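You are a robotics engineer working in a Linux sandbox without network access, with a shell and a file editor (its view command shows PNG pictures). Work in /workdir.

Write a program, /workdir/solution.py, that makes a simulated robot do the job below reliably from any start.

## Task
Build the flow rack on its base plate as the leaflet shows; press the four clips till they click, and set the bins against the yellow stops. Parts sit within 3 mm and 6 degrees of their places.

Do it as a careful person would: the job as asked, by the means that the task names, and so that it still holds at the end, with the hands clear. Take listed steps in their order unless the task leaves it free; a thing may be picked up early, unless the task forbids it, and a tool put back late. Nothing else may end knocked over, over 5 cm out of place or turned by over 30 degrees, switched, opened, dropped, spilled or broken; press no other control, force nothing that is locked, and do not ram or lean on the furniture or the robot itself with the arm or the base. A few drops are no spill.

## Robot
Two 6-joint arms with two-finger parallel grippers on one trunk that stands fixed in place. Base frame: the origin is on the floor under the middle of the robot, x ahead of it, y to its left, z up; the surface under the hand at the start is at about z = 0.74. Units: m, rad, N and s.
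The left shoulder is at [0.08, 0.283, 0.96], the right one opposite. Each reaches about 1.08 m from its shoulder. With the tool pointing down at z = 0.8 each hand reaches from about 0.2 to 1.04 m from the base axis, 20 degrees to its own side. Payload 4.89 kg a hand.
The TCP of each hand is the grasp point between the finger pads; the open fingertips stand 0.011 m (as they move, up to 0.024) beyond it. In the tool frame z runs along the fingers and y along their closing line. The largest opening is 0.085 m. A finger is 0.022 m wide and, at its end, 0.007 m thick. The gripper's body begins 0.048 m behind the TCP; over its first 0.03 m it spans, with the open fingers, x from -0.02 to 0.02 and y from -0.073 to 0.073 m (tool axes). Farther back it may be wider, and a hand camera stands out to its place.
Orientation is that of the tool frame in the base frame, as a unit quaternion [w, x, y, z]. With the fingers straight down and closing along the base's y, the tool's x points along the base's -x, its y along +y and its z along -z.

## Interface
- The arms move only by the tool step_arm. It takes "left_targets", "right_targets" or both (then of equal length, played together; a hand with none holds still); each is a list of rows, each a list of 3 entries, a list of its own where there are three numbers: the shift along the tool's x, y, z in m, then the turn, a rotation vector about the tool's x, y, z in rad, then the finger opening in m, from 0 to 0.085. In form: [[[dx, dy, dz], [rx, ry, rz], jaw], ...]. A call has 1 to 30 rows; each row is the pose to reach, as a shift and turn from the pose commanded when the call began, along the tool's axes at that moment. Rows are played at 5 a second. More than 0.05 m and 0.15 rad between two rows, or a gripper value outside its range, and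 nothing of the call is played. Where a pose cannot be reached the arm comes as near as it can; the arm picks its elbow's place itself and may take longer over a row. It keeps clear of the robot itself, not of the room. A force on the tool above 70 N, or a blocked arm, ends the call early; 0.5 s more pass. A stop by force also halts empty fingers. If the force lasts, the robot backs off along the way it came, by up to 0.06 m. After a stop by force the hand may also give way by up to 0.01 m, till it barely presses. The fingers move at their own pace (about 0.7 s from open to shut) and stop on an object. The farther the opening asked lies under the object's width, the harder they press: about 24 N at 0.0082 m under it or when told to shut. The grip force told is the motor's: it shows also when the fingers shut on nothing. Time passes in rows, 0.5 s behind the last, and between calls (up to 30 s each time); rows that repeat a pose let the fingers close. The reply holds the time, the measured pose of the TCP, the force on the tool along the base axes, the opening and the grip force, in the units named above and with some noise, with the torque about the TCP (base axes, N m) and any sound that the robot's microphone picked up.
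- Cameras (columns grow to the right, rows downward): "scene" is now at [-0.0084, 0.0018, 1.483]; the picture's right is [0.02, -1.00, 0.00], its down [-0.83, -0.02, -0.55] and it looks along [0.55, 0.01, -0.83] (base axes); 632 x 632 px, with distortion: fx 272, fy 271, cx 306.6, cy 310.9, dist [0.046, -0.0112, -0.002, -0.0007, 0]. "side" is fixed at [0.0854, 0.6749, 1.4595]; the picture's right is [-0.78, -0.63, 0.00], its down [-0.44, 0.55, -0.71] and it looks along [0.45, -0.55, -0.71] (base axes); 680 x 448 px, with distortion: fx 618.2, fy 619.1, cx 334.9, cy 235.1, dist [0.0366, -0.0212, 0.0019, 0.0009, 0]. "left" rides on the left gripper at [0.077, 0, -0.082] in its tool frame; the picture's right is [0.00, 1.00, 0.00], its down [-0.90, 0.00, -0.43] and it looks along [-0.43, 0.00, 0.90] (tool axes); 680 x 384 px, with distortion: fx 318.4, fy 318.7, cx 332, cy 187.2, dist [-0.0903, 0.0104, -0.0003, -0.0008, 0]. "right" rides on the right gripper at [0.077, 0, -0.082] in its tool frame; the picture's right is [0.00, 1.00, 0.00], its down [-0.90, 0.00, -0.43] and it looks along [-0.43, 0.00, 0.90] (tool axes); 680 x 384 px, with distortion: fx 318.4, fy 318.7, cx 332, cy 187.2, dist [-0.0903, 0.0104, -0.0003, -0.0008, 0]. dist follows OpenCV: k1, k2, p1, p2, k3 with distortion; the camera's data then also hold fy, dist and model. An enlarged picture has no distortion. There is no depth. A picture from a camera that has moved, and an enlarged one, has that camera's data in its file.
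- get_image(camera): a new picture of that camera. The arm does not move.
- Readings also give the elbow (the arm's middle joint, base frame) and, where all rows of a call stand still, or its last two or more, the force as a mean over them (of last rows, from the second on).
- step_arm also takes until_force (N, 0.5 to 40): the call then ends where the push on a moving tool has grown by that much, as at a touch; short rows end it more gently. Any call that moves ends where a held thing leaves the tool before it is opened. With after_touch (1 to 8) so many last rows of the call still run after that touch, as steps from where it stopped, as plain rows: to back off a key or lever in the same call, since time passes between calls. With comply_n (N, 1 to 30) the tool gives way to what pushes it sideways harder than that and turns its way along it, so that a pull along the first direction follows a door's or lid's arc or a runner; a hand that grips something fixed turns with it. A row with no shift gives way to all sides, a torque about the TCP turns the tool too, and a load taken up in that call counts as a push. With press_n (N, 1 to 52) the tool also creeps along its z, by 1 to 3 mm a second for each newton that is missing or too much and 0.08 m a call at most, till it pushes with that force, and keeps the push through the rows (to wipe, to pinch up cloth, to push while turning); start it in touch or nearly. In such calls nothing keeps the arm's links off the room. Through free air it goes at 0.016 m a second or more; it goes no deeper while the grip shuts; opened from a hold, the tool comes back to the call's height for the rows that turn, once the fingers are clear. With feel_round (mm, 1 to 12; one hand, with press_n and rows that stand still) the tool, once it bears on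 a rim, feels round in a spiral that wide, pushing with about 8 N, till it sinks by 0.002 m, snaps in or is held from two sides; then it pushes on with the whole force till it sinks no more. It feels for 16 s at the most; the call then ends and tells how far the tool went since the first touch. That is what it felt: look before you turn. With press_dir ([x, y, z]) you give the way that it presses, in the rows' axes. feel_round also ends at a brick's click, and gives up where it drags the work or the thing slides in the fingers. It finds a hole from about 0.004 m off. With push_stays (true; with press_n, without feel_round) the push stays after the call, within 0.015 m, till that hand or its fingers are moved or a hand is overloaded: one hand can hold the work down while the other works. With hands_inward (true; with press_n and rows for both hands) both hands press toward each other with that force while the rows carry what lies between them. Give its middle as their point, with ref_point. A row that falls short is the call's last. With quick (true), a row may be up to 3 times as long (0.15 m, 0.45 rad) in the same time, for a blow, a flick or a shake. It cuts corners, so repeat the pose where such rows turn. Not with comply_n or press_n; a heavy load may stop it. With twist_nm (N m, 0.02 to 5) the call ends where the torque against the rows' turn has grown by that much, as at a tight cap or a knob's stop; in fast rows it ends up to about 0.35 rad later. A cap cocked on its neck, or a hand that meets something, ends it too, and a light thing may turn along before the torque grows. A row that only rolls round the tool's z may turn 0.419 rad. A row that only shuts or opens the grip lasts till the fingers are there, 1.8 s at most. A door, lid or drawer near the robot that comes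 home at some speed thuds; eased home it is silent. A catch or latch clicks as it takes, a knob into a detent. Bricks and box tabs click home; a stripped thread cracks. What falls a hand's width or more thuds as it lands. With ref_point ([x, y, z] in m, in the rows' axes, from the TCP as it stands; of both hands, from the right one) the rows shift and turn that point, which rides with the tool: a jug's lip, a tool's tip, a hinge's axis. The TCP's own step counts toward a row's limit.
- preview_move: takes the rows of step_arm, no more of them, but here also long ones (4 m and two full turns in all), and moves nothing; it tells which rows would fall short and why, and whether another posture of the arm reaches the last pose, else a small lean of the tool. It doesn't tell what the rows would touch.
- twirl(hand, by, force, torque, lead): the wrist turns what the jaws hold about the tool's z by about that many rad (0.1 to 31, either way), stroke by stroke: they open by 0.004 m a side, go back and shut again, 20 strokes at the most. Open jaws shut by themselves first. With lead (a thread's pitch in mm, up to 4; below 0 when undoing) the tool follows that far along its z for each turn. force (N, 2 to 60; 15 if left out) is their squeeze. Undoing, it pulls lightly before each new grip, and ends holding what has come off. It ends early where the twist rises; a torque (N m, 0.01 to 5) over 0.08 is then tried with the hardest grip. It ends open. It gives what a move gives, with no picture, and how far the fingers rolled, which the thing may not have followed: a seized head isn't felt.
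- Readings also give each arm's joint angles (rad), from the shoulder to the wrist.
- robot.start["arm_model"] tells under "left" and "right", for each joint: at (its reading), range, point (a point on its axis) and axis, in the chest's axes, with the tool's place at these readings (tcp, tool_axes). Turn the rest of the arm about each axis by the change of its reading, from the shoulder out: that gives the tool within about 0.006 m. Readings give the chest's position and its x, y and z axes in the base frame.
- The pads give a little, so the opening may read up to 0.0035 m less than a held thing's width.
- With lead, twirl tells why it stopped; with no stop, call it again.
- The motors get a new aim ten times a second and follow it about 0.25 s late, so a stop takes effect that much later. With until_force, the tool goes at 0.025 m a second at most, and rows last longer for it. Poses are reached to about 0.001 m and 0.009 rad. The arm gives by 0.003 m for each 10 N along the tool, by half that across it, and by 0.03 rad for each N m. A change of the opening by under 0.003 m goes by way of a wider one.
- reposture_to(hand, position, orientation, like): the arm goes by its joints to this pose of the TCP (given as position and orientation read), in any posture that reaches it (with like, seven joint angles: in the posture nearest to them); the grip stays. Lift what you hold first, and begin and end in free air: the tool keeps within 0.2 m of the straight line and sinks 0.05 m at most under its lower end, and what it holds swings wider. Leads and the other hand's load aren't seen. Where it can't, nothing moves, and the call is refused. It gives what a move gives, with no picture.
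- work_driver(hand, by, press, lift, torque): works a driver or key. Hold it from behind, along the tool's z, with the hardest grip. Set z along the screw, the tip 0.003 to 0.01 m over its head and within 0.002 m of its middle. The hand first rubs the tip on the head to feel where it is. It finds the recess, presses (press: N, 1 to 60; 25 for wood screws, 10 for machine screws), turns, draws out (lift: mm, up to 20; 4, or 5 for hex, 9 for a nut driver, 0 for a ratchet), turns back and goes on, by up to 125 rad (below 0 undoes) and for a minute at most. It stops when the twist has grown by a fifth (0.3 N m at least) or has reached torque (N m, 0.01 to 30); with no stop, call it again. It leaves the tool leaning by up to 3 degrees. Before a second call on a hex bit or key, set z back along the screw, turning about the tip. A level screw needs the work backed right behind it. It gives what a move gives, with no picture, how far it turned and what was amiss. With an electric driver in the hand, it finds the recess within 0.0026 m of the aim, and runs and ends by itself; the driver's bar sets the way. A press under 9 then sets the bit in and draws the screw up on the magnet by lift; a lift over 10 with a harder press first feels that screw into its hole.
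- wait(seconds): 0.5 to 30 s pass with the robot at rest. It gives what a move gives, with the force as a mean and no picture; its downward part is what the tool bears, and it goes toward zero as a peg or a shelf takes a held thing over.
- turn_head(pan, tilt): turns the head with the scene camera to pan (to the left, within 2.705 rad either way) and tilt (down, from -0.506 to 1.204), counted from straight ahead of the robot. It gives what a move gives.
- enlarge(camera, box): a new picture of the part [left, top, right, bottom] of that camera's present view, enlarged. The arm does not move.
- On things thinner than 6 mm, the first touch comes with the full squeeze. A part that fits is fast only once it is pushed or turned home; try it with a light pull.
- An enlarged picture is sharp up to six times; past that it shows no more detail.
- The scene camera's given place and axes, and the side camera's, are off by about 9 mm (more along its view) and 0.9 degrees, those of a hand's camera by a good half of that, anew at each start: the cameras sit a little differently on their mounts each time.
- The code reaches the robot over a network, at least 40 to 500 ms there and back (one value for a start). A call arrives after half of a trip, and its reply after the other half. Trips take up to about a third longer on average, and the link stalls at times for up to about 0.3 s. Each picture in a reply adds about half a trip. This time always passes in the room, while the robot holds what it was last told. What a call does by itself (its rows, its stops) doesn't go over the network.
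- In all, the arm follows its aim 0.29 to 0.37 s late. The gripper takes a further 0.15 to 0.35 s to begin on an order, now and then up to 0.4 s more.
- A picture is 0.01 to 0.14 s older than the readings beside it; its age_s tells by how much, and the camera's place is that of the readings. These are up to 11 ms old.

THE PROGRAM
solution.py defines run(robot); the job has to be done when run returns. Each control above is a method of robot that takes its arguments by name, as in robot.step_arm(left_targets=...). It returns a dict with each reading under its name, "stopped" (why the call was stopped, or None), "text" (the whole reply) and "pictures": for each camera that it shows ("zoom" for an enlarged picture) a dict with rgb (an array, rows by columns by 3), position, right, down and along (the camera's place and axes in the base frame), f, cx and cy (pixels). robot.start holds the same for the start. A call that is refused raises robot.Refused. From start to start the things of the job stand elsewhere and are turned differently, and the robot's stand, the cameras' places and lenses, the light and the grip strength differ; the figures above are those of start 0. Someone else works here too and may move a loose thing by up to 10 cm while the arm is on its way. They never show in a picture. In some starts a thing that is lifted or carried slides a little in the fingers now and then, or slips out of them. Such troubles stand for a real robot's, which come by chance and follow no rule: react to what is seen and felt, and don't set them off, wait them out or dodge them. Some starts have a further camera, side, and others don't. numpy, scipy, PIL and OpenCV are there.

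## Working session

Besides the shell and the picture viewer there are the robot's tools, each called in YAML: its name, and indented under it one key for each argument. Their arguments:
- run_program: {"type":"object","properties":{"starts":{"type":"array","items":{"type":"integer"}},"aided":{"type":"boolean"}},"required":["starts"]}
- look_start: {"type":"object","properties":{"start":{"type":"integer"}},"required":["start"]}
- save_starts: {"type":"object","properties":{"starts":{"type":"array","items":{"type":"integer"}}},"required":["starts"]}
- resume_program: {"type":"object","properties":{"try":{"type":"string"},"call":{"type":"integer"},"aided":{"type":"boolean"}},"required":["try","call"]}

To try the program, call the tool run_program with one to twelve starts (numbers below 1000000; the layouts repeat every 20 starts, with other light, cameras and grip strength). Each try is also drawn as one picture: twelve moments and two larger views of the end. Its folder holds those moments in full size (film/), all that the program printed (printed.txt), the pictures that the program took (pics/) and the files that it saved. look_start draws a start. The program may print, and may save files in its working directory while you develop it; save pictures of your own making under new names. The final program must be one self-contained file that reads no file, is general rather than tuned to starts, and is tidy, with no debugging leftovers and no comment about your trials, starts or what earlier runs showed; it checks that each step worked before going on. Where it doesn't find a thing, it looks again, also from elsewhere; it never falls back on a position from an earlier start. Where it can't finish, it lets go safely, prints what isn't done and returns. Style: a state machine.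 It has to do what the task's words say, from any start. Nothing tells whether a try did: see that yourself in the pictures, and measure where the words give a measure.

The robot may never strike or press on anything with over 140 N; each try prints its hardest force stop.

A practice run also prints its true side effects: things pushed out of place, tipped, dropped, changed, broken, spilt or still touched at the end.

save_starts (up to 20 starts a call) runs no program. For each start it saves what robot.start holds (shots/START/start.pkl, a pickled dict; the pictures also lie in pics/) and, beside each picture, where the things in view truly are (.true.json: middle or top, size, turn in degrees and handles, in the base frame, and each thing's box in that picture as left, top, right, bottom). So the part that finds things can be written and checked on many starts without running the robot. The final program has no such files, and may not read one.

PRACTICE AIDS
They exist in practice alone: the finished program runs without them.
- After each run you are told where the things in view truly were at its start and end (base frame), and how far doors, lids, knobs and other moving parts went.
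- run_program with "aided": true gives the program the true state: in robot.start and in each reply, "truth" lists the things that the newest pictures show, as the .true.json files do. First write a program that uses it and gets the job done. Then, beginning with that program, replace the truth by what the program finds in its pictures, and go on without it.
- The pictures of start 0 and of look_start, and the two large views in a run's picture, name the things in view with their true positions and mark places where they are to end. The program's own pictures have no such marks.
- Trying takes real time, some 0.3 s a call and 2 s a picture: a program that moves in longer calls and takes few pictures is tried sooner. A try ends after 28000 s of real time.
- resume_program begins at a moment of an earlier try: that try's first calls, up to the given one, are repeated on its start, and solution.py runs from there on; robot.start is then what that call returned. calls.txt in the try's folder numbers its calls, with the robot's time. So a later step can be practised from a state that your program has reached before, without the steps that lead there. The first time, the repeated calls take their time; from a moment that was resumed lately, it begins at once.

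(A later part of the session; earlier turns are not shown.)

```bash
cd /workdir; cat src/c_*.py src/d_*.py
```

```text
# ------------------------------------------------------------------------- the parts and the leaflet

UPRIGHT, HALF_TURN = np.eye(4), turn(Z, np.pi)
OVERTURNED, ON_SIDE, ON_END = turn(X, np.pi), turn(X, np.pi / 2), turn(Y, np.pi / 2)


@dataclass(frozen=True, eq=False)
class Hold:
    """A way to hold a part: the tool's pose in the part's frame and the width between the fingers."""
    pose: np.ndarray
    width: float
    cost: float = 0.0


def holds(axis, width, spot, depths, cost=0.0, shifts=(0,)):
    """The holds that close along an axis of the part and come at a spot from all round (in mm).

    The fingertips reach one of the depths beyond the spot. A shift sets the hand along the part toward
    its camera's side, so that the camera sees the end of a long part. Later depths and shifts cost more.
    """
    found, lengthwise = [], np.cross(axis, Z)
    for (deep, depth), (far, shift) in itertools.product(enumerate(depths), enumerate(shifts)):
        for closing, lean in itertools.product((axis, -axis), np.arange(0, 360, 15) * DEG):
            along = turned(turn(axis, lean), -Z)
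            to_camera = np.cross(closing, along)
            tips = np.add(spot, depth * along + shift * np.sign(to_camera @ lengthwise) * lengthwise) * MM
            tool = pose(tips - fingertip(width * MM) * along)
            tool[:3, :3] = np.column_stack([to_camera, closing, along])
            found.append(Hold(tool, width * MM, cost + 1.5 * deep + far))
    return found


def nips():
    """The holds that take the sign by its sides, with the fingertips' very edges, where it lies flat."""
    found = []
    for hold in holds(Y, 70, (0, 0, 0), (0,), cost=4):
        across, _, along = hold.pose[0, :3]
        if abs(along) > 0.6:
            shift = np.sign(along) * (1.3 - 11 * abs(across)) * MM * X
            found.append(Hold(shifted(hold.pose, shift), hold.width, hold.cost))
    return found


@dataclass(frozen=True, eq=False)
class Kind:
    """A kind of thing.

    Rests are the ways it can lie, upright first. Twins are the turns that leave it looking the same,
    besides any turn about its spin axis. Footings are the heights above the table where it may be laid out.
    """
    name: str
    shape: Shape
    rests: tuple = (UPRIGHT,)
    twins: tuple = (UPRIGHT,)
    holds: list = ()
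    spin_axis: np.ndarray = None
    footings: tuple = (0.0,)

    @cached_property
    def likenesses(self):
        if self.spin_axis is None:
            return np.array(self.twins)
        return np.array([turn(self.spin_axis, angle) @ twin
                         for twin in self.twins for angle in np.arange(0, 360, 15) * DEG])


def post_kind(name, colour, size):
    return Kind(name, pipe_shape(colour, size), (UPRIGHT, ON_END), (UPRIGHT, OVERTURNED),
                holds(Y, 28, (0, 0, size / 2 - 20), (14, 6)), spin_axis=Z)


def bin_kind(colour):
    rests = (UPRIGHT, ON_END, ON_SIDE, ON_SIDE.T, ON_END.T, OVERTURNED)
    return Kind(f"{colour} bin", bin_shape(colour), rests,
                holds=holds(Y, 48, (4, 0, 6), (12, 4)) + holds(X, 2.5, (38.75, 0, 10), (8,), 5))


LONG_POST = post_kind("cream post", "grey", 95)
SHORT_POST = post_kind("blue post", "blue", 70)
SADDLE = Kind("saddle", saddle_shape(), (UPRIGHT, ON_SIDE, turn(Y, 83 * DEG), OVERTURNED),
              (UPRIGHT, HALF_TURN),
              holds(X, 42.6, (0, 0, 6), (14, 6)) + holds(X, 35.6, (0, 0, 16), (6,), 2)
              + holds(Y, 36, (0, 0, -8), (7, 1), 2))
RAIL = Kind("rail", pipe_shape("grey", 210, ON_SIDE), twins=(UPRIGHT, HALF_TURN),
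            holds=[hold for hold in holds(X, 28, (0, 0, 0), (12, 8, 4.5), shifts=(27, 42, 12, 0, -20))
                   if hold.pose[2, 2] < -0.9], spin_axis=Y, footings=(0, 6 * MM, 8 * MM))
CLIP = Kind("clip", clip_shape(), (UPRIGHT, ON_SIDE, ON_END, OVERTURNED), (UPRIGHT, HALF_TURN),
            holds(X, 42.6, (0, 0, -2), (8, 4, 0)) + holds(Y, 24, (0, 0, 11), (12, 4), 3))
TRACK = Kind("track", track_shape(), (UPRIGHT, turn(X, 67 * DEG), turn(X, -67 * DEG), OVERTURNED),
             holds=holds(Y, 56, (0, 0, 7), (14, 6, 1), shifts=(18, 32, 0)) + holds(X, 4, (-48.6, 0, -12), (3,), 6))
RED_BIN, YELLOW_BIN = bin_kind("red"), bin_kind("yellow")
SIGN = Kind("sign", centred([("green", box((0, 3), (0, 70), (0, 46)))]), (UPRIGHT, ON_END),
            (UPRIGHT, HALF_TURN), holds(Y, 70, (0, 0, 8), (8, 2, -6)) + nips(), footings=(3 * MM,))
PLATE = Kind("base plate", plate_shape())
STANDS = stand_shapes()
LEAFLET = Kind("leaflet", centred([("grey", prism([(0, 0), (145, 268), (146, 0)], 211))], 12 * MM))


@dataclass(frozen=True, eq=False)
class Place:
    """Where a part belongs, in the rack's frame, and how it gets there.

    The way in is a list of shifts from the place in the part's axes, the last one just clear of it.
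    The part is pushed home with push (N). Play tells how far it can be off once it is in.
    """
    kind: Kind
    where: str
    pose: np.ndarray
    way_in: np.ndarray
    push: float
    play: tuple
    carrier: "Place" = None

    def __str__(self):
        return f"{self.kind.name} ({self.where})"


def leaflet_places():
    """The places of all parts, in the leaflet's order."""
    def place(kind, where, frame, position, way_in, push, play, carrier=None):
        return Place(kind, where, frame @ pose(np.array(position) * MM), np.array(way_in) * MM, push,
                     tuple(np.array(play) * ((MM,) * 3 + (DEG,) * 3)), carrier)

    ends = (("back", 65, 95), ("front", -65, 70))
    sides = (("left", 1), ("right", -1))
    corners = [(f"{end} {side}", x, 85 * way, size) for end, x, size in ends for side, way in sides]
    slope = pose(108.5 * MM * Z, -np.arctan2(25, 130) * Y)
    posts = [place(LONG_POST if x > 0 else SHORT_POST, where, UPRIGHT, (x, y, 8 + size / 2),
                   [(0, 0, 29)], 12, (2, 2, 0, 0, 0, 0)) for where, x, y, size in corners]
    saddles = [place(SADDLE, where, UPRIGHT, (x, y, size + 10), [(0, 0, 24)], 12, (2, 2, 0, 0, 0, 20))
               for where, x, y, size in corners]
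    rails = [place(RAIL, end, UPRIGHT, (x, 0, size + 26), [(0, 0, 24)], 8, (1, 20, 0, 0, 0, 0))
             for end, x, size in ends]
    clips = [place(CLIP, where, UPRIGHT, (x, y, size + 30.7), [(0, 0, 20)], 14, (2, 10, 0, 0, 0, 5))
             for where, x, y, size in corners]
    tracks = [place(TRACK, side, slope, (0, 36.3 * way, 14), [(0, 0, 23)], 6, (2, 20, 0, 0, 0, 5))
              for side, way in sides]
    bins = [place(kind, track.where, track.pose, (-52, 0, 24), [(4, 0, 18)], 4, (20, 3, 0, 0, 0, 3), track)
            for kind, track in ((YELLOW_BIN, tracks[1]), (RED_BIN, tracks[0]))]
    sign = place(SIGN, "front slot", UPRIGHT, (-106, 0, 31), [(-20, 0, 35), (0, 0, 17)], 11,
                 (2, 10, 0, 0, 0, 3))
    return posts + saddles + rails + clips + tracks + bins + [sign]


PLACES = leaflet_places()
KIT = Counter(place.kind for place in PLACES)


# ------------------------------------------------------------------------------------------ vision

COLOURS = ("black", "blue", "green", "grey", "red", "yellow")
DIRECTIONS = 8
MARGIN = 100
PATCH = 0.06
ON_LEVEL = (0.02, 0.02, 0, 0, 0, 0.3)


def ramp(values, low, high):
    return np.clip((values - low) / (high - low), 0, 1)


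def sampled(image, pixels):
    """The image's values at pixels, an array of rows by columns by 2."""
    return cv2.remap(image, pixels.astype(np.float32), None, cv2.INTER_LINEAR)


class View:
    """A picture without distortion, with its camera's pose and the fingers that stand in it.

    The mount is how the camera truly sits against the pose that is told for it.
    """

    def __init__(self, picture, camera_pose, fingers=(), mount=np.eye(4)):
        self.rgb = cv2.GaussianBlur(picture["rgb"].astype(np.float32), (0, 0), 0.8)
        self.focal = picture["f"]
        self.centre = np.array([picture["cx"], picture["cy"]]) - 0.5
        self.size = np.array(self.rgb.shape[1::-1])
        self.told_pose = camera_pose
        self.pose = camera_pose @ mount
        self.fingers = list(fingers)
        self.coarse = {}
        self.slopes = [cv2.Scharr(self.rgb, -1, *order, scale=1 / 32) for order in ((1, 0), (0, 1))]

    @property
    def eye(self):
        return self.pose[:3, 3]

    def project(self, points):
        local = (points - self.eye) @ self.pose[:3, :3]
        return self.centre + self.focal * local[..., :2] / np.maximum(local[..., 2:], MM)

    def point_at(self, pixel, height):
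        """The point at this height that the pixel shows."""
        ray = turned(self.pose, np.append((pixel - self.centre) / self.focal, 1))
        return self.eye + ray * (height - self.eye[2]) / ray[2]

    def scale(self, point):
        """Pixels per metre at the point."""
        return self.focal / max((point - self.eye) @ self.pose[:3, 2], 0.03)

    @cached_property
    def colours(self):
        """For each colour, a picture of how well it matches; the blue table sets the balance."""
        red, green, blue = self.rgb.transpose(2, 0, 1)
        table = (blue > 1.5 * red) & (green > 1.3 * red) & (blue > green) & (blue < 1.45 * green)
        if table.mean() > 0.01:
            gain = np.array([0.53, 1, 1.32]) / np.median(self.rgb[table], 0)
        else:
            gain = 1 / 120
        balanced = (self.rgb * gain + 0.02).astype(np.float32)
        red, green, blue = balanced.transpose(2, 0, 1)
        warmth, coolness, value = red / green, blue / green, balanced.max(2)
        paleness = balanced.min(2) / value
        bluish = ramp(warmth, 0.85, 0.7) * ramp(coolness, 1.05, 1.18)
        return {"table": bluish * ramp(coolness, 1.6, 1.45) * ramp(value, 0.5, 0.7),
                "blue": bluish * ramp(coolness, 1.4, 1.52) * ramp(value, 0.25, 0.4),
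                "black": ramp(value, 0.8, 0.6) * ramp(warmth, 1.5, 1.25) * ramp(coolness, 0.6, 0.8),
                "grey": ramp(paleness, 0.6, 0.75) * ramp(value, 0.5, 0.7),
                "red": ramp(warmth, 1.2, 1.5) * ramp(coolness, 0.45, 0.65),
                "yellow": ramp(coolness, 0.88, 0.72) * ramp(warmth, 0.82, 0.95) * ramp(warmth, 1.9, 1.6),
                "green": ramp(warmth, 0.85, 0.72) * ramp(coolness, 1.05, 0.92)}

    @cached_property
    def layers(self):
        """Pictures of the edge strength in each direction, then those of the colours."""
        dx, dy = self.slopes
        xx, yy, xy = (dx * dx).sum(2), (dy * dy).sum(2), (dx * dy).sum(2)
        angle = 0.5 * np.arctan2(2 * xy, xx - yy)
        size = np.maximum(np.sqrt(xx + yy) - 1.5, 0)
        edges = [size / (size + 6) * np.cos(angle - k * np.pi / DIRECTIONS) ** 8 for k in range(DIRECTIONS)]
        return edges + [self.colours[name] for name in COLOURS]

    def coarse_layers(self, shrink):
        """The layers made smaller, with widened edges and a margin."""
        if shrink not in self.coarse:
            spread = np.ones((2 * int(1.4 * shrink + 0.5) + 1,) * 2)
            layers = [cv2.dilate(layer, spread) for layer in self.layers[:DIRECTIONS]]
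            layers = [cv2.resize(layer, None, fx=1 / shrink, fy=1 / shrink, interpolation=cv2.INTER_AREA)
                      for layer in layers + self.layers[DIRECTIONS:]]
            self.coarse[shrink] = np.pad((255 * np.array(layers)).astype(np.uint8),
                                         ((0, 0), (MARGIN, MARGIN), (MARGIN, MARGIN)), constant_values=90)
        return self.coarse[shrink]

    def colour_at(self, points, colour):
        return sampled(self.colours[colour], self.project(points)[None])[0]

    def shows(self, points, blockers=()):
        """Whether each point is in the picture and not behind the fingers or a blocker."""
        pixels = self.project(points)
        seen = ((pixels > 3) & (pixels < self.size - 4)).all(1)
        rays = unit(points - self.eye)
        for blocker in [*self.fingers, *blockers]:
            near = seen & (length(np.cross(rays, blocker.position - self.eye)) < blocker.shape.radius)
            if near.any():
                seen[near] = ~blocker.hides(points[near] - 4 * MM * rays[near], self.eye, 0.7 * MM)
        return seen

    def edge_matches(self, thing, chosen, reach):
        """For chosen edge points of the thing: the nearby edge pixel, its normal and its strength."""
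        points, directions = (values[chosen] for values in thing.shape.edges[:2])
        pixels = self.project(moved(thing.pose, points))
        along = unit(self.project(moved(thing.pose, points + MM * directions)) - pixels)
        normals = along[:, ::-1] * (1, -1)
        steps = np.arange(-np.ceil(reach) - 1, np.ceil(reach) + 2)
        lines = pixels[:, None] + steps[:, None] * normals[:, None]
        slopes = np.stack([sampled(slope, lines) for slope in self.slopes], -1)
        across = length(np.einsum("nscd,nd->nsc", slopes, normals))
        askew = length(np.einsum("nscd,nd->nsc", slopes, along))
        clean = np.maximum(across - 1.5 * askew - 0.5, 0)[:, 1:-1]
        before, here, after = across[:, :-2], across[:, 1:-1], across[:, 2:]
        strength = clean / (clean + 4) * ((here >= before) & (here > after))
        best = np.argmax(strength * np.exp(-0.5 * (steps[1:-1] / reach) ** 2), 1)
        index = np.arange(len(best)), best
        fraction = 0.5 * (after - before)[index] / np.maximum((2 * here - before - after)[index], 1e-3)
        offsets = steps[1:-1][best] + np.clip(fraction, -0.5, 0.5)
        return pixels + offsets[:, None] * normals, normals, strength[index]


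@lru_cache(maxsize=20000)
def facing(shape, eye):
    """Indices of the shape's edge points, of its outline and of its skin points seen from the eye."""
    eye = np.array(eye)
    points, _, first, second = shape.edges
    fronts = [np.sum((eye - points) * normals, 1) > 0 for normals in (first, second)]
    on_outline = fronts[0] != fronts[1]
    creased = fronts[0] & fronts[1] & (np.sum(first * second, 1) < 0.8)
    edges = np.flatnonzero(on_outline | creased)
    edges = edges[~shape.hides(points[edges], eye, -0.05 * MM)]
    points, normals, colours = shape.skin
    squareness = np.sum(unit(eye - points) * normals, 1)
    lots = np.arange(len(points)) * 0.618034 % 1
    skin = np.concatenate([thinned(np.flatnonzero((squareness > lots) & (colours == colour)), 90)
                           for colour in COLOURS])
    skin = skin[~shape.hides(points[skin], eye, -0.05 * MM)]
    return edges, edges[on_outline[edges]], skin


def without_gloss(shape_pose, shape, skin):
    """The skin points but for black ones that face up, which may mirror the lamps."""
    _, normals, colours = shape.skin
    return skin[(colours[skin] != "black") | (normals[skin] @ shape_pose[2, :3] < 0.95)]


def seen_edges(view, thing, blockers):
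    edges = facing(thing.shape, tuple(moved(inverse(thing.pose), view.eye).round(3)))[0]
    return edges[view.shows(moved(thing.pose, thing.shape.edges[0][edges]), blockers)]


def edge_misfit(view, thing_pose, points, targets, normals):
    """How far, in pixels, the model's edge points lie off the picture's edges."""
    return np.sum((view.project(moved(thing_pose, points)) - targets) * normals, 1)


def fit(thing, views, freedom, blockers=(), reaches=(4, 2.5, 1.5, 1), axes=np.eye(4)):
    """The thing moved so that its edges meet those in the views.

    Freedom tells how far it may be off in each of the three shifts and three turns about the axes.
    Edges are sought within each of the reaches (mm) in turn.
    """
    free = np.flatnonzero(freedom)
    basis = np.diag(np.array(freedom, float))[free]
    change = np.zeros(len(free))
    for reach in reaches:
        now = thing.at(nudged(thing.pose, change @ basis, axes))
        matches = []
        for view in views:
            chosen = seen_edges(view, now, blockers)
            if len(chosen) > 10:
                pixels = max(reach * MM * view.scale(now.position), 1.5)
                matches.append((view, pixels, thing.shape.edges[0][chosen],
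                                *view.edge_matches(now, chosen, pixels)))
        for _ in range(3):
            poses = [nudged(thing.pose, (change + step) @ basis, axes)
                     for step in [0, *1e-3 * np.eye(len(free))]]
            normal_matrix, pull = 4 * np.eye(len(free)), -4 * change
            for view, pixels, points, targets, normals, strength in matches:
                misfit, *others = [edge_misfit(view, p, points, targets, normals) for p in poses]
                slopes = (np.array(others) - misfit) / 1e-3
                weights = strength ** 2 / (1 + (misfit / (0.4 * pixels)) ** 2)
                normal_matrix += (slopes * weights) @ slopes.T
                pull -= (slopes * weights) @ misfit
            change = change + np.linalg.solve(normal_matrix, pull)
    return thing.at(nudged(thing.pose, change @ basis, axes))


def coverage(thing, views, blockers=()):
    """The share of the thing that lies in sight in at least one of the views."""
    points = moved(thing.pose, thinned(thing.shape.skin[0], 60))
    return np.any([view.shows(points, blockers) for view in views], 0).mean()


def rated(thing, views, blockers=()):
    """The thing with its score: from 0 to 1, how well its outline and colours agree with the views."""
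    shape = thing.shape
    strengths, matches = [np.zeros(8)], {}
    for view in views:
        _, outline, skin = facing(shape, tuple(moved(inverse(thing.pose), view.eye).round(3)))
        seen = outline[view.shows(moved(thing.pose, shape.edges[0][outline]), blockers)]
        if len(seen) < 10:
            continue
        pixels = max(MM * view.scale(thing.position), 2)
        targets, normals, strength = view.edge_matches(thing, seen, pixels)
        misfit = edge_misfit(view, thing.pose, shape.edges[0][seen], targets, normals)
        strengths.append(np.minimum(1.6 * strength, 1) * np.exp(-(misfit / pixels) ** 2))
        skin = without_gloss(thing.pose, shape, skin)
        points, paints = moved(thing.pose, shape.skin[0][skin]), shape.skin[2][skin]
        shown = view.shows(points, blockers)
        for paint in set(paints[shown]):
            matches.setdefault(paint, [1, 1]).extend(view.colour_at(points[shown & (paints == paint)], paint))
    colours = np.prod([ramp(np.mean(values), -0.1, 0.75) for values in matches.values()])
    return Thing(shape, thing.pose, thing.kind, float(np.concatenate(strengths).mean() * colours))


def slide_model(view, thing, headings, reach):
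    """The thing at the heading and the place within reach where it best meets a coarse picture."""
    shape = thing.shape
    cell = max(1.2 * MM, shape.radius / 65, reach / 45)
    shrink = max(round(2 * cell * view.scale(thing.position)) / 2, 1)
    half = min(int(reach * view.scale(thing.position) / shrink) + 1, MARGIN // 2 - 1)
    layers = view.coarse_layers(shrink)
    windows = np.lib.stride_tricks.sliding_window_view(layers, (2 * half + 1,) * 2, axis=(1, 2))

    def response(layer, pixels):
        corners = np.round((pixels + 0.5) / shrink - 0.5).astype(int) + MARGIN - half
        columns, rows = np.clip(corners, 0, np.array(windows.shape[2:0:-1]) - 1).T
        return windows[layer, rows, columns].sum(0, dtype=np.uint16) / (255.0 * max(len(pixels), 1))

    best = thing.at(thing.pose)
    for heading in headings:
        trial = nudged(thing.pose, heading * np.eye(6)[5])
        _, outline, skin = facing(shape, tuple((moved(inverse(trial), view.eye) / 0.03).round() * 0.03))
        outline, skin = thinned(outline, 120), thinned(without_gloss(trial, shape, skin), 40)
        scores = response(DIRECTIONS + np.searchsorted(COLOURS, shape.skin[2][skin]),
                          view.project(moved(trial, shape.skin[0][skin])))
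        if scores.max() < 0.2:
            break
        if scores.max() < max(best.score, 0.5):
            continue
        points, directions = (values[outline] for values in shape.edges[:2])
        pixels = view.project(moved(trial, points))
        along = view.project(moved(trial, points + MM * directions)) - pixels
        layer = np.round(np.arctan2(-along[:, 0], along[:, 1]) * DIRECTIONS / np.pi).astype(int)
        scores = np.minimum(1.15 * scores, 1) * response(layer % DIRECTIONS, pixels)
        if scores.max() > best.score:
            shift = (np.array(np.unravel_index(scores.argmax(), scores.shape))[::-1] - half) * shrink
            trial[:3, 3] = view.point_at(view.project(thing.position) + shift, thing.position[2])
            best = Thing(shape, trial, thing.kind, scores.max())
    return best


def search_patch(views, guess, reach=0.65 * PATCH):
    """Rough finds of a thing that lies as the guess does, within reach of it and at any heading."""
    kind = guess.kind
    step = min(15 * DEG, max(7 * MM / guess.shape.radius, 3 * DEG))
    up = turned(inverse(guess.pose), Z)
    if kind.spin_axis is not None and abs(up @ kind.spin_axis) > 0.9:
        headings = [0]
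    else:
        alike = kind.spin_axis is not None or any(turned(twin, up) @ up > 0.9 for twin in kind.twins[1:])
        headings = np.arange(0, np.pi if alike else 2 * np.pi, step)
    showing = [view for view in views if view.shows(guess.position[None])[0]]
    showing.sort(key=lambda view: np.abs(view.project(guess.position) / view.size - 0.5).max())
    finds = []
    for view in showing[:2]:
        rough = slide_model(view, guess, headings, reach)
        if rough.score > 0.25:
            finds.append(slide_model(view, rough, np.linspace(-step, step, 7), 10 * MM))
    return finds


def best_of(things):
    return max(things, key=lambda thing: thing.score)


def explained(thing, views, blockers):
    """The length of the pictures' edges that the thing accounts for, counting each edge pixel once."""
    total = 1e-9
    for view in views:
        seen, scale = seen_edges(view, thing, blockers), view.scale(thing.position)
        if len(seen) > 10:
            pixels = max(0.5 * MM * scale, 1.2)
            targets, normals, strength = view.edge_matches(thing, seen, pixels)
            points, directions = (values[seen] for values in thing.shape.edges[:2])
            strength *= np.exp(-(edge_misfit(view, thing.pose, points, targets, normals) / pixels) ** 2)
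            ends = [view.project(moved(thing.pose, points + way * thing.shape.spacing * directions))
                    for way in (-0.5, 0.5)]
            strokes = targets + np.linspace(-0.5, 0.5, 25)[:, None, None] * (ends[1] - ends[0])
            canvas = np.zeros(view.size)
            np.maximum.at(canvas, tuple(np.clip(strokes.round(), 0, view.size - 1).astype(int).T),
                          strength[:, None])
            total += canvas.sum() / view.focal
    return total


def best_fit(guesses, views, freedom, blockers=(), **options):
    """Of the fits that start from each of the guesses, the one that agrees best with the views."""
    fits = [rated(fit(guess, views, freedom, blockers, **options), views, blockers) for guess in guesses]
    if len(fits) == 1:
        return fits[0]
    return max(fits, key=lambda thing: thing.score ** 0.3 * explained(thing, views, blockers))


def deviation(thing, wanted):
    """How far a part is from a pose, and by what angle, leaving out turns that make no difference."""
    kind, step = thing.kind, inverse(wanted) @ thing.pose
    if kind.spin_axis is None:
        return min(apart(twin, step) for twin in kind.twins)
    return length(step[:3, 3]), np.arcsin(min(length(np.cross(turned(step, kind.spin_axis), kind.spin_axis)), 1))


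def distinct(finds, count):
    """The best finds, leaving out those that repeat a better one."""
    kept = []
    for find in sorted(finds, key=lambda thing: -thing.score):
        if len(kept) < count and not any(np.less(deviation(find, other.pose), (8 * MM, 0.2)).all()
                                         for other in kept):
            kept.append(find)
    return kept


def camera_pose_of(picture):
    axes = np.column_stack([picture[name] for name in ("right", "down", "along")])
    return pose(picture["position"], rotvec_of(axes))


def enlarged(robot, camera, camera_pose, points):
    """An enlarged picture from the camera that takes in the points, as far as its view goes."""
    lens = robot.start["pictures"][camera]
    size = np.array(lens["rgb"].shape[1::-1])
    local = moved(inverse(camera_pose), points)
    pixels = (lens["cx"], lens["cy"]) + lens["f"] * local[:, :2] / np.maximum(local[:, 2:], 0.02)
    low = np.clip(pixels.min(0), 0, size - 60)
    high = np.clip(pixels.max(0), low + 60, size)
    return robot.enlarge(camera=camera, box=[int(edge) for edge in (*low, *high)])["pictures"]["zoom"]


def around(points, margin):
    """The points, each moved by the margin to four sides."""
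    return (np.reshape(points, (-1, 1, 3)) + margin * np.array([X, -X, Y, -Y])).reshape(-1, 3)
```

```bash
cd /workdir; cat src/e_*.py src/f_*.py
```

```text
# -------------------------------------------------------------------------------------------- arms

OPEN, SHUT = 0.085, 0.0
DOWNWARD = turn(Y, np.pi)
CAMERA = pose((0.077, 0, -0.082), -0.445 * Y) @ turn(Z, np.pi / 2)
GAZE = 0.27
FAST, BRISK, SLOW, GENTLE, CREEPING = np.array([45, 25, 15, 5, 2]) * MM


class Halted(Exception):
    """A step could not be carried through."""


class Arm:
    """One arm with its gripper and camera."""

    def __init__(self, robot, side):
        self.robot = robot
        self.side = side
        self.outward = 1 if side == "left" else -1
        self.shoulder = np.add(robot.start["chest position"], robot.start["arm_model"][side]["point"][0])
        self.rest = pose(self.shoulder + (0.24, 0.26 * self.outward, 0.17), 0.9 * self.outward * Z) @ DOWNWARD
        self.reply = robot.start
        self.aim = self.pose
        self.jaw = OPEN
        self.mount = np.eye(4)
        self.clicked = False

    def reading(self, name):
        return np.array(self.reply[f"{self.side}_{name}"])

    @property
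    def pose(self):
        rotation = Rotation.from_quat(np.roll(self.reading("orientation"), -1))
        return pose(self.reading("position"), rotation.as_rotvec())

    @property
    def width(self):
        return float(np.clip(self.reading("grip_width"), SHUT, OPEN))

    @property
    def resting(self):
        return apart(self.pose, self.rest)[0] < 0.03

    def bearing(self, point):
        x, y, _ = point - self.shoulder
        return np.arctan2(y, x)

    def lookout(self, point, distance, heading, slant):
        """The tool pose from which the camera sees the point past the fingers, slanting outward."""
        lean = turned(turn(Z, self.bearing(point)), -slant * Y)
        tool = pose(rotvec=lean) @ turn(Z, heading) @ DOWNWARD @ turn(Y, GAZE)
        eye = point - distance * turned(tool @ turn(Y, -GAZE), Z)
        return shifted(tool, eye - turned(tool, CAMERA[:3, 3]))

    def posture(self, tools):
        """For tool poses: the arm's pan, the wrist's roll, the arm's span and the wrist's joints."""
        wrist = tools[..., :3, 3] - 0.242 * tools[..., :3, 2]
        x, y, _ = np.moveaxis(wrist - self.shoulder, -1, 0)
        pan = np.arctan2(y, x) + self.outward * np.arcsin(0.134 / np.maximum(np.hypot(x, y), 0.134))
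        ahead = np.stack([np.cos(pan), np.sin(pan), 0 * pan], -1)
        aside = np.cross(Z, ahead)
        pitch = np.arctan2(-np.sum(tools[..., :3, 2] * ahead, -1), -tools[..., 2, 2])[..., None]
        roll = np.arctan2(-np.sum(tools[..., :3, 0] * aside, -1), np.sum(tools[..., :3, 1] * aside, -1))
        bend = wrist + 0.1 * (np.sin(pitch) * Z - np.cos(pitch) * ahead)
        forearm = bend + 0.134 * self.outward * aside
        return pan, roll, length(forearm - self.shoulder), (wrist, bend, forearm)

    def strain(self, tools):
        """How awkward tool poses are for this arm; infinite where they are out of its reach."""
        _, roll, span, _ = self.posture(tools)
        tilt = np.arccos(np.clip(-tools[..., 2, 2], -1, 1))
        nearness = length((tools[..., :3, 3] - self.shoulder)[..., :2])
        cost = (tilt / (15 * DEG) + 0.3 * abs(roll) + 3 * ramp(span, 0.72, 0.805)
                + 3 * ramp(span, 0.24, 0.13) + 3 * ramp(nearness, 0.28, 0.16))
        possible = (abs(roll) < 2.98) & (span > 0.13) & (span < 0.805) & (tilt < 66 * DEG)
        return np.where(possible, cost, np.inf)

    def wrist_clear(self, tool, things):
        """Whether the wrist's links keep off the things."""
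        wrist, bend, forearm = self.posture(tool)[3]
        points = np.concatenate([np.linspace(wrist, bend, 3), np.linspace(bend, forearm, 4)])
        return all(thing.shape.distance(moved(inverse(thing.pose), points)).min() > 0.06
                   for thing in things if thing.bounds[1][2] > points[:, 2].min() - 0.06)

    def swing(self, start, end, step=FAST):
        """Poses from start to end on an arc round the shoulder, with the wrist's roll kept in range."""
        def coordinates(tool):
            x, y, z = tool[:3, 3] - self.shoulder
            lean = unit(np.cross(-Z, tool[:3, 2])) * np.arccos(np.clip(-tool[2, 2], -1, 1))
            unwound = sum(self.posture(tool)[:2])
            heading = unwound + wrapped(heading_of(pose(rotvec=-lean) @ tool) - unwound)
            return np.array([np.arctan2(y, x), np.hypot(x, y), z, heading, *lean])

        def tool_at(angle, radius, height, heading, *lean):
            position = self.shoulder + (radius * np.cos(angle), radius * np.sin(angle), height)
            return pose(position, lean) @ turn(Z, heading) @ DOWNWARD

        first, last = coordinates(start), coordinates(end)
        way = length((last - first)[:3] * (max(first[1], last[1]), 1, 1))
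        count = int(max(way / step, length((last - first)[3:]) / 0.12)) + 1
        return [tool_at(*values) for values in np.linspace(first, last, count + 1)]

    def rows(self, tools):
        """The tool poses as the targets of a call."""
        rows, rotvec = [], np.zeros(3)
        for tool in tools:
            step = inverse(self.aim) @ tool
            short = rotvec_of(step)
            both_ways = np.array([short, short - 2 * np.pi * unit(short)])
            rotvec = both_ways[length(both_ways - rotvec).argmin()]
            rows.append([step[:3, 3].tolist(), rotvec.tolist(), self.jaw])
        return {f"{self.side}_targets": rows}

    def can_follow(self, tools):
        return "fall short" not in self.robot.preview_move(**self.rows(thinned(np.array(tools), 30)))["text"]

    def reaches(self, tools):
        """Whether the robot lets this arm swing to the first of the poses and go on through the rest."""
        return self.can_follow([*thinned(np.array(self.swing(self.aim, tools[0])), 12), *tools[1:]])

    def step(self, tools, **options):
        """One call that moves through the poses. Tells whether a touch that was asked for ended it."""
        self.reply = self.robot.step_arm(**self.rows(tools), **options)
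        self.clicked |= any(sound in str(self.reply.get("heard")) for sound in ("snap", "click"))
        reason = self.reply["stopped"] or ("out of reach" in self.reply["text"] and "the arm fell short")
        self.aim = self.pose if reason else tools[-1]
        if reason and "as much as was asked" not in reason:
            raise Halted(reason)
        return bool(reason)

    def follow(self, tools, touch=None):
        """Moves through the poses and comes to rest. Tells whether a push of touch (N) ended the move."""
        options = {"until_force": touch} if touch else {}
        tools = np.array([*tools, tools[-1], tools[-1]])
        if any(self.step(leg, **options) for leg in np.array_split(tools, (len(tools) + 29) // 30)):
            return True
        self.aim = nudged(self.aim, 0.25 * change_between(self.aim, self.pose))
        return False

    def move_to(self, tool, step=SLOW, touch=None):
        return self.follow(line(self.aim, tool, step), touch)

    def feel_through(self, *tools):
        """Moves through the poses in what should be free air, stopping at any touch."""
        way = [tool for start, end in zip((self.aim, *tools), tools) for tool in line(start, end, GENTLE)]
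        if self.follow(way, touch=5):
            raise Halted("the hand touched something on its way")

    def set_jaw(self, jaw):
        self.jaw = float(jaw)
        self.follow([self.aim])

    def view(self, points):
        """A view of the points from the hand's camera."""
        picture = enlarged(self.robot, self.side, self.pose @ CAMERA @ self.mount, points)
        told = camera_pose_of(picture)
        told[:3, 3] = moved(self.pose, CAMERA[:3, 3])
        return View(picture, told, [gripper(self.pose, self.width, with_camera=False)], self.mount)


# --------------------------------------------------------------------------------------- the bench

SURE, DOUBTFUL = 0.45, 0.3
KIT_AREA = np.array([(-0.33, -0.37), (0.24, 0.34)])
SPARE_AREA = np.array([(-0.29, -0.28), (0.11, 0.28)])
TOLERANCE = (2.5 * MM, 5 * DEG)
ANYHOW = (0.02, 0.02, 0.02, 0.3, 0.3, 0.3)


def grid(area, spacing):
    return [(x, y) for x in np.arange(*area[:, 0], spacing) for y in np.arange(*area[:, 1], spacing)]


def spot_plate(view, height):
    """The likeliest places of the base plate in a wide view."""
    guesses = [Thing(PLATE.shape, pose((x, y, height)), PLATE)
               for x, y in grid(np.array([(0.35, -0.65), (1.0, 0.7)]), 0.1)]
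    return distinct([find for guess in guesses for find in search_patch([view], guess, 0.07)], 3)


def fit_plate(view, plate, headings, reach=0.04):
    """The plate as one view shows it, sought near a guess, turned by any of the headings."""
    guesses = [slide_model(view, plate, heading + np.arange(-8, 9, 2) * DEG, reach) for heading in headings]
    return best_fit(guesses, [view], (0.02, 0.02, 0.01, 0, 0, 0.1), reaches=(9, 6, 4, 2.5, 1.5))


def calibrated(plate, sightings, reaches):
    """Corrects the mounts of the hand cameras so that all views agree on the plate, and returns it.

    Each sighting is an arm, a view from its camera and the plate's pose as that view alone has it.
    """
    arms = list(dict.fromkeys(arm for arm, _, _ in sightings))
    unknowns = np.concatenate([np.zeros(4)] + [[*arm.mount[:3, 3], *rotvec_of(arm.mount)] for arm in arms])

    def applied(values):
        for arm, mount in zip(arms, values[4:].reshape(-1, 2, 3)):
            arm.mount = pose(*mount)
        for arm, view, _ in sightings:
            view.pose = view.told_pose @ arm.mount
        return nudged(plate.pose, np.array([*values[:3], 0, 0, values[3]]))

    def misfits(values, matches):
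        frame = applied(values)
        return np.concatenate([edge_misfit(view, frame, points, targets, normals) * weights
                               for view, points, targets, normals, weights in matches] + [10 * values])

    poses = [seen for _, _, seen in sightings]
    for reach in reaches:
        matches = []
        for (_, view, _), seen in zip(sightings, poses):
            chosen, scale = seen_edges(view, plate.at(seen), ()), MM * view.scale(plate.position)
            if len(chosen) > 30:
                targets, normals, strength = view.edge_matches(plate.at(seen), chosen, max(reach * scale, 1.5))
                matches.append((view, plate.shape.edges[0][chosen], targets, normals, strength / scale))
        unknowns = least_squares(misfits, unknowns, args=(matches,), loss="soft_l1", f_scale=0.1,
                                 x_scale=1e-3, max_nfev=30).x
        poses = [applied(unknowns)] * len(sightings)
    return rated(plate.at(poses[0]), [view for _, view, _ in sightings])


def right_way_up(part, views):
    """The part; a sign is turned so that its top is the half that bears the white letters."""
    def whiteness(sign):
        letters = moved(sign.pose, np.array([(0, y, z) for y in range(-22, 23) for z in (4, 8, 12)]) * MM)
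        return sum(sampled(view.rgb, view.project(letters)[None])[..., 0].mean() for view in views)

    if part.kind is not SIGN:
        return part
    return max(part, replace(part, pose=part.pose @ OVERTURNED), key=whiteness)


class Bench:
    """What is known to stand on the bench."""

    def __init__(self, plate):
        self.plate = plate
        self.leaflet = None
        self.loose = []
        self.placed = {}
        self.phantoms = []

    @property
    def frame(self):
        return self.plate.pose

    @property
    def level(self):
        return self.frame[2, 3]

    def things(self, without=None):
        things = [self.plate, *(Thing(shape, self.frame) for shape in STANDS), self.leaflet,
                  *self.placed.values(), *self.loose]
        return [thing for thing in things if thing is not None and thing is not without]

    def lacking(self):
        """How many parts of each kind are unaccounted for."""
        return KIT - Counter(part.kind for part in [*self.loose, *self.placed.values()])

    def wanted(self, place):
        """The part as it should sit at a place; one that rides on another part follows that one."""
        frame = self.frame
        if place.carrier in self.placed:
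            frame = self.placed[place.carrier].pose @ inverse(place.carrier.pose)
        return Thing(place.kind.shape, frame @ place.pose, place.kind)

    def find_leaflet(self, view, frame):
        """Looks for the leaflet's stand behind the plate, which the view has at frame."""
        guess = Thing(LEAFLET.shape, frame @ pose((0.26, 0, -LEAFLET.shape.low[2])), LEAFLET)
        found = best_fit([slide_model(view, guess, np.arange(-30, 31, 2) * DEG, 0.1)], [view],
                         (0.03, 0.03, 0, 0, 0, 0.1), reaches=(15, 10, 6, 4))
        if self.leaflet is None or found.score > self.leaflet.score:
            self.leaflet = Thing(found.shape, self.frame @ inverse(frame) @ found.pose, LEAFLET, found.score)

    def candidates(self, kind, rest, views, fallen):
        """Things in the views that look like a part lying in the given way."""
        guesses = [Thing(kind.shape, self.frame @ pose((x, y, 0)) @ rest, kind) for x, y in grid(KIT_AREA + 0.02, PATCH)]
        height = self.level + (2 * MM if fallen else np.mean(kind.footings))
        rough = [find for guess in guesses for find in search_patch(views, guess.standing_on(height))]
        for find in distinct([find for find in rough if self.has_room(find, 10 * MM)], 6 + 4 * self.lacking()[kind]):
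            if fallen:
                found = best_fit(self.both_ways(find), views, ANYHOW, self.things(), reaches=(6, 4, 2.5, 1.5, 1))
                yield right_way_up(self.settled(found, views), views)
                continue
            for footing in kind.footings:
                found = best_fit(self.both_ways(find.standing_on(self.level + footing)), views, ON_LEVEL, self.things())
                if not footing or found.clearance(self.things(), 0.01) < 2 * MM:
                    yield found

    def find(self, views, fallen=False):
        """Looks in the views for the parts that are unaccounted for: upright, or lying anyhow."""
        finds = [find for kind in self.lacking() for rest in (kind.rests if fallen else kind.rests[:1])
                 for find in self.candidates(kind, rest, views, fallen)]
        for find in sorted(finds, key=lambda thing: -thing.score):
            if (find.score > SURE and self.lacking()[find.kind] and self.has_room(find, 2.5 * MM)
                    and coverage(find, views, self.things()) > 0.5):
                self.loose.append(find)

    def settled(self, part, views):
        """The part laid square on the table or the plate, if it is seen to lie nearly so."""
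        for rest, twin, footing in itertools.product(part.kind.rests, part.kind.twins, (0, 8 * MM)):
            slope = np.cross(turned(part.pose @ twin @ rest.T, Z), Z)
            square = part.at(nudged(part.pose, np.append(0 * Z, slope))).standing_on(self.level + footing)
            if length(slope) < 3 * DEG and length(square.position - part.position) < 2.5 * MM:
                return best_fit([square], views, ON_LEVEL, self.things(), reaches=(1.5, 1))
        return part

    @staticmethod
    def both_ways(part):
        """The part as it is and, unless that makes no difference, turned end for end."""
        return [part] if len(part.kind.twins) > 1 else [part, part.at(part.pose @ HALF_TURN)]

    def has_room(self, find, overlap):
        """Whether a part could be where it was found, given everything else."""
        x_y = moved(inverse(self.frame), find.position)[:2]
        known = [*self.loose, *self.placed.values(), *(p for p in self.phantoms if p.kind is find.kind)]
        return (((x_y > KIT_AREA[0]) & (x_y < KIT_AREA[1])).all() and find.bottom > self.level - overlap
                and all(length(find.position - part.position) > 12 * MM for part in known)
                and find.clearance(self.things(), 0) > -overlap)

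    def check_loose(self, views):
        """Follows the loose parts that the views show, and forgets those that are gone."""
        for part in list(self.loose):
            others = self.things(without=part)
            if coverage(part, views, others) > 0.65 and rated(part, views, others).score < 0.7 * part.score:
                self.loose.remove(part)
                found = best_fit([part], views, ON_LEVEL, others)
                if found.score > DOUBTFUL:
                    self.loose.append(found)

    def measured(self, place, views):
        """The part at a place as the views show it."""
        wanted, others = self.wanted(place), self.things(without=self.placed.get(place))
        play = np.array(place.play) * (np.array(place.play) > (5 * MM,) * 3 + (10 * DEG,) * 3)
        guesses = [wanted.at(nudged(wanted.pose, share * play, wanted.pose))
                   for share in ((0, -0.3, 0.3, -0.6, 0.6) if play.any() else (0,))]
        return best_fit(guesses, views, place.play, others, reaches=(2.5, 1.5, 1), axes=wanted.pose)

    def in_place(self, place, part):
        return part.score > DOUBTFUL and np.less(deviation(part, self.frame @ place.pose), TOLERANCE).all()

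    def is_fast(self, place):
        """Whether a placed part is snapped on, or lies under a later one."""
        later = [self.wanted(other) for other in PLACES[PLACES.index(place) + 1:] if other in self.placed]
        return place.kind is CLIP or any(part.clearance([self.wanted(place)], 2 * MM) < MM for part in later)

    def seems_off(self, place, views):
        """Whether the views show that a placed part may have left its place."""
        part = self.placed[place]
        return (coverage(part, views, self.things(without=part)) > 0.5
                and not self.in_place(place, self.measured(place, views)))
```

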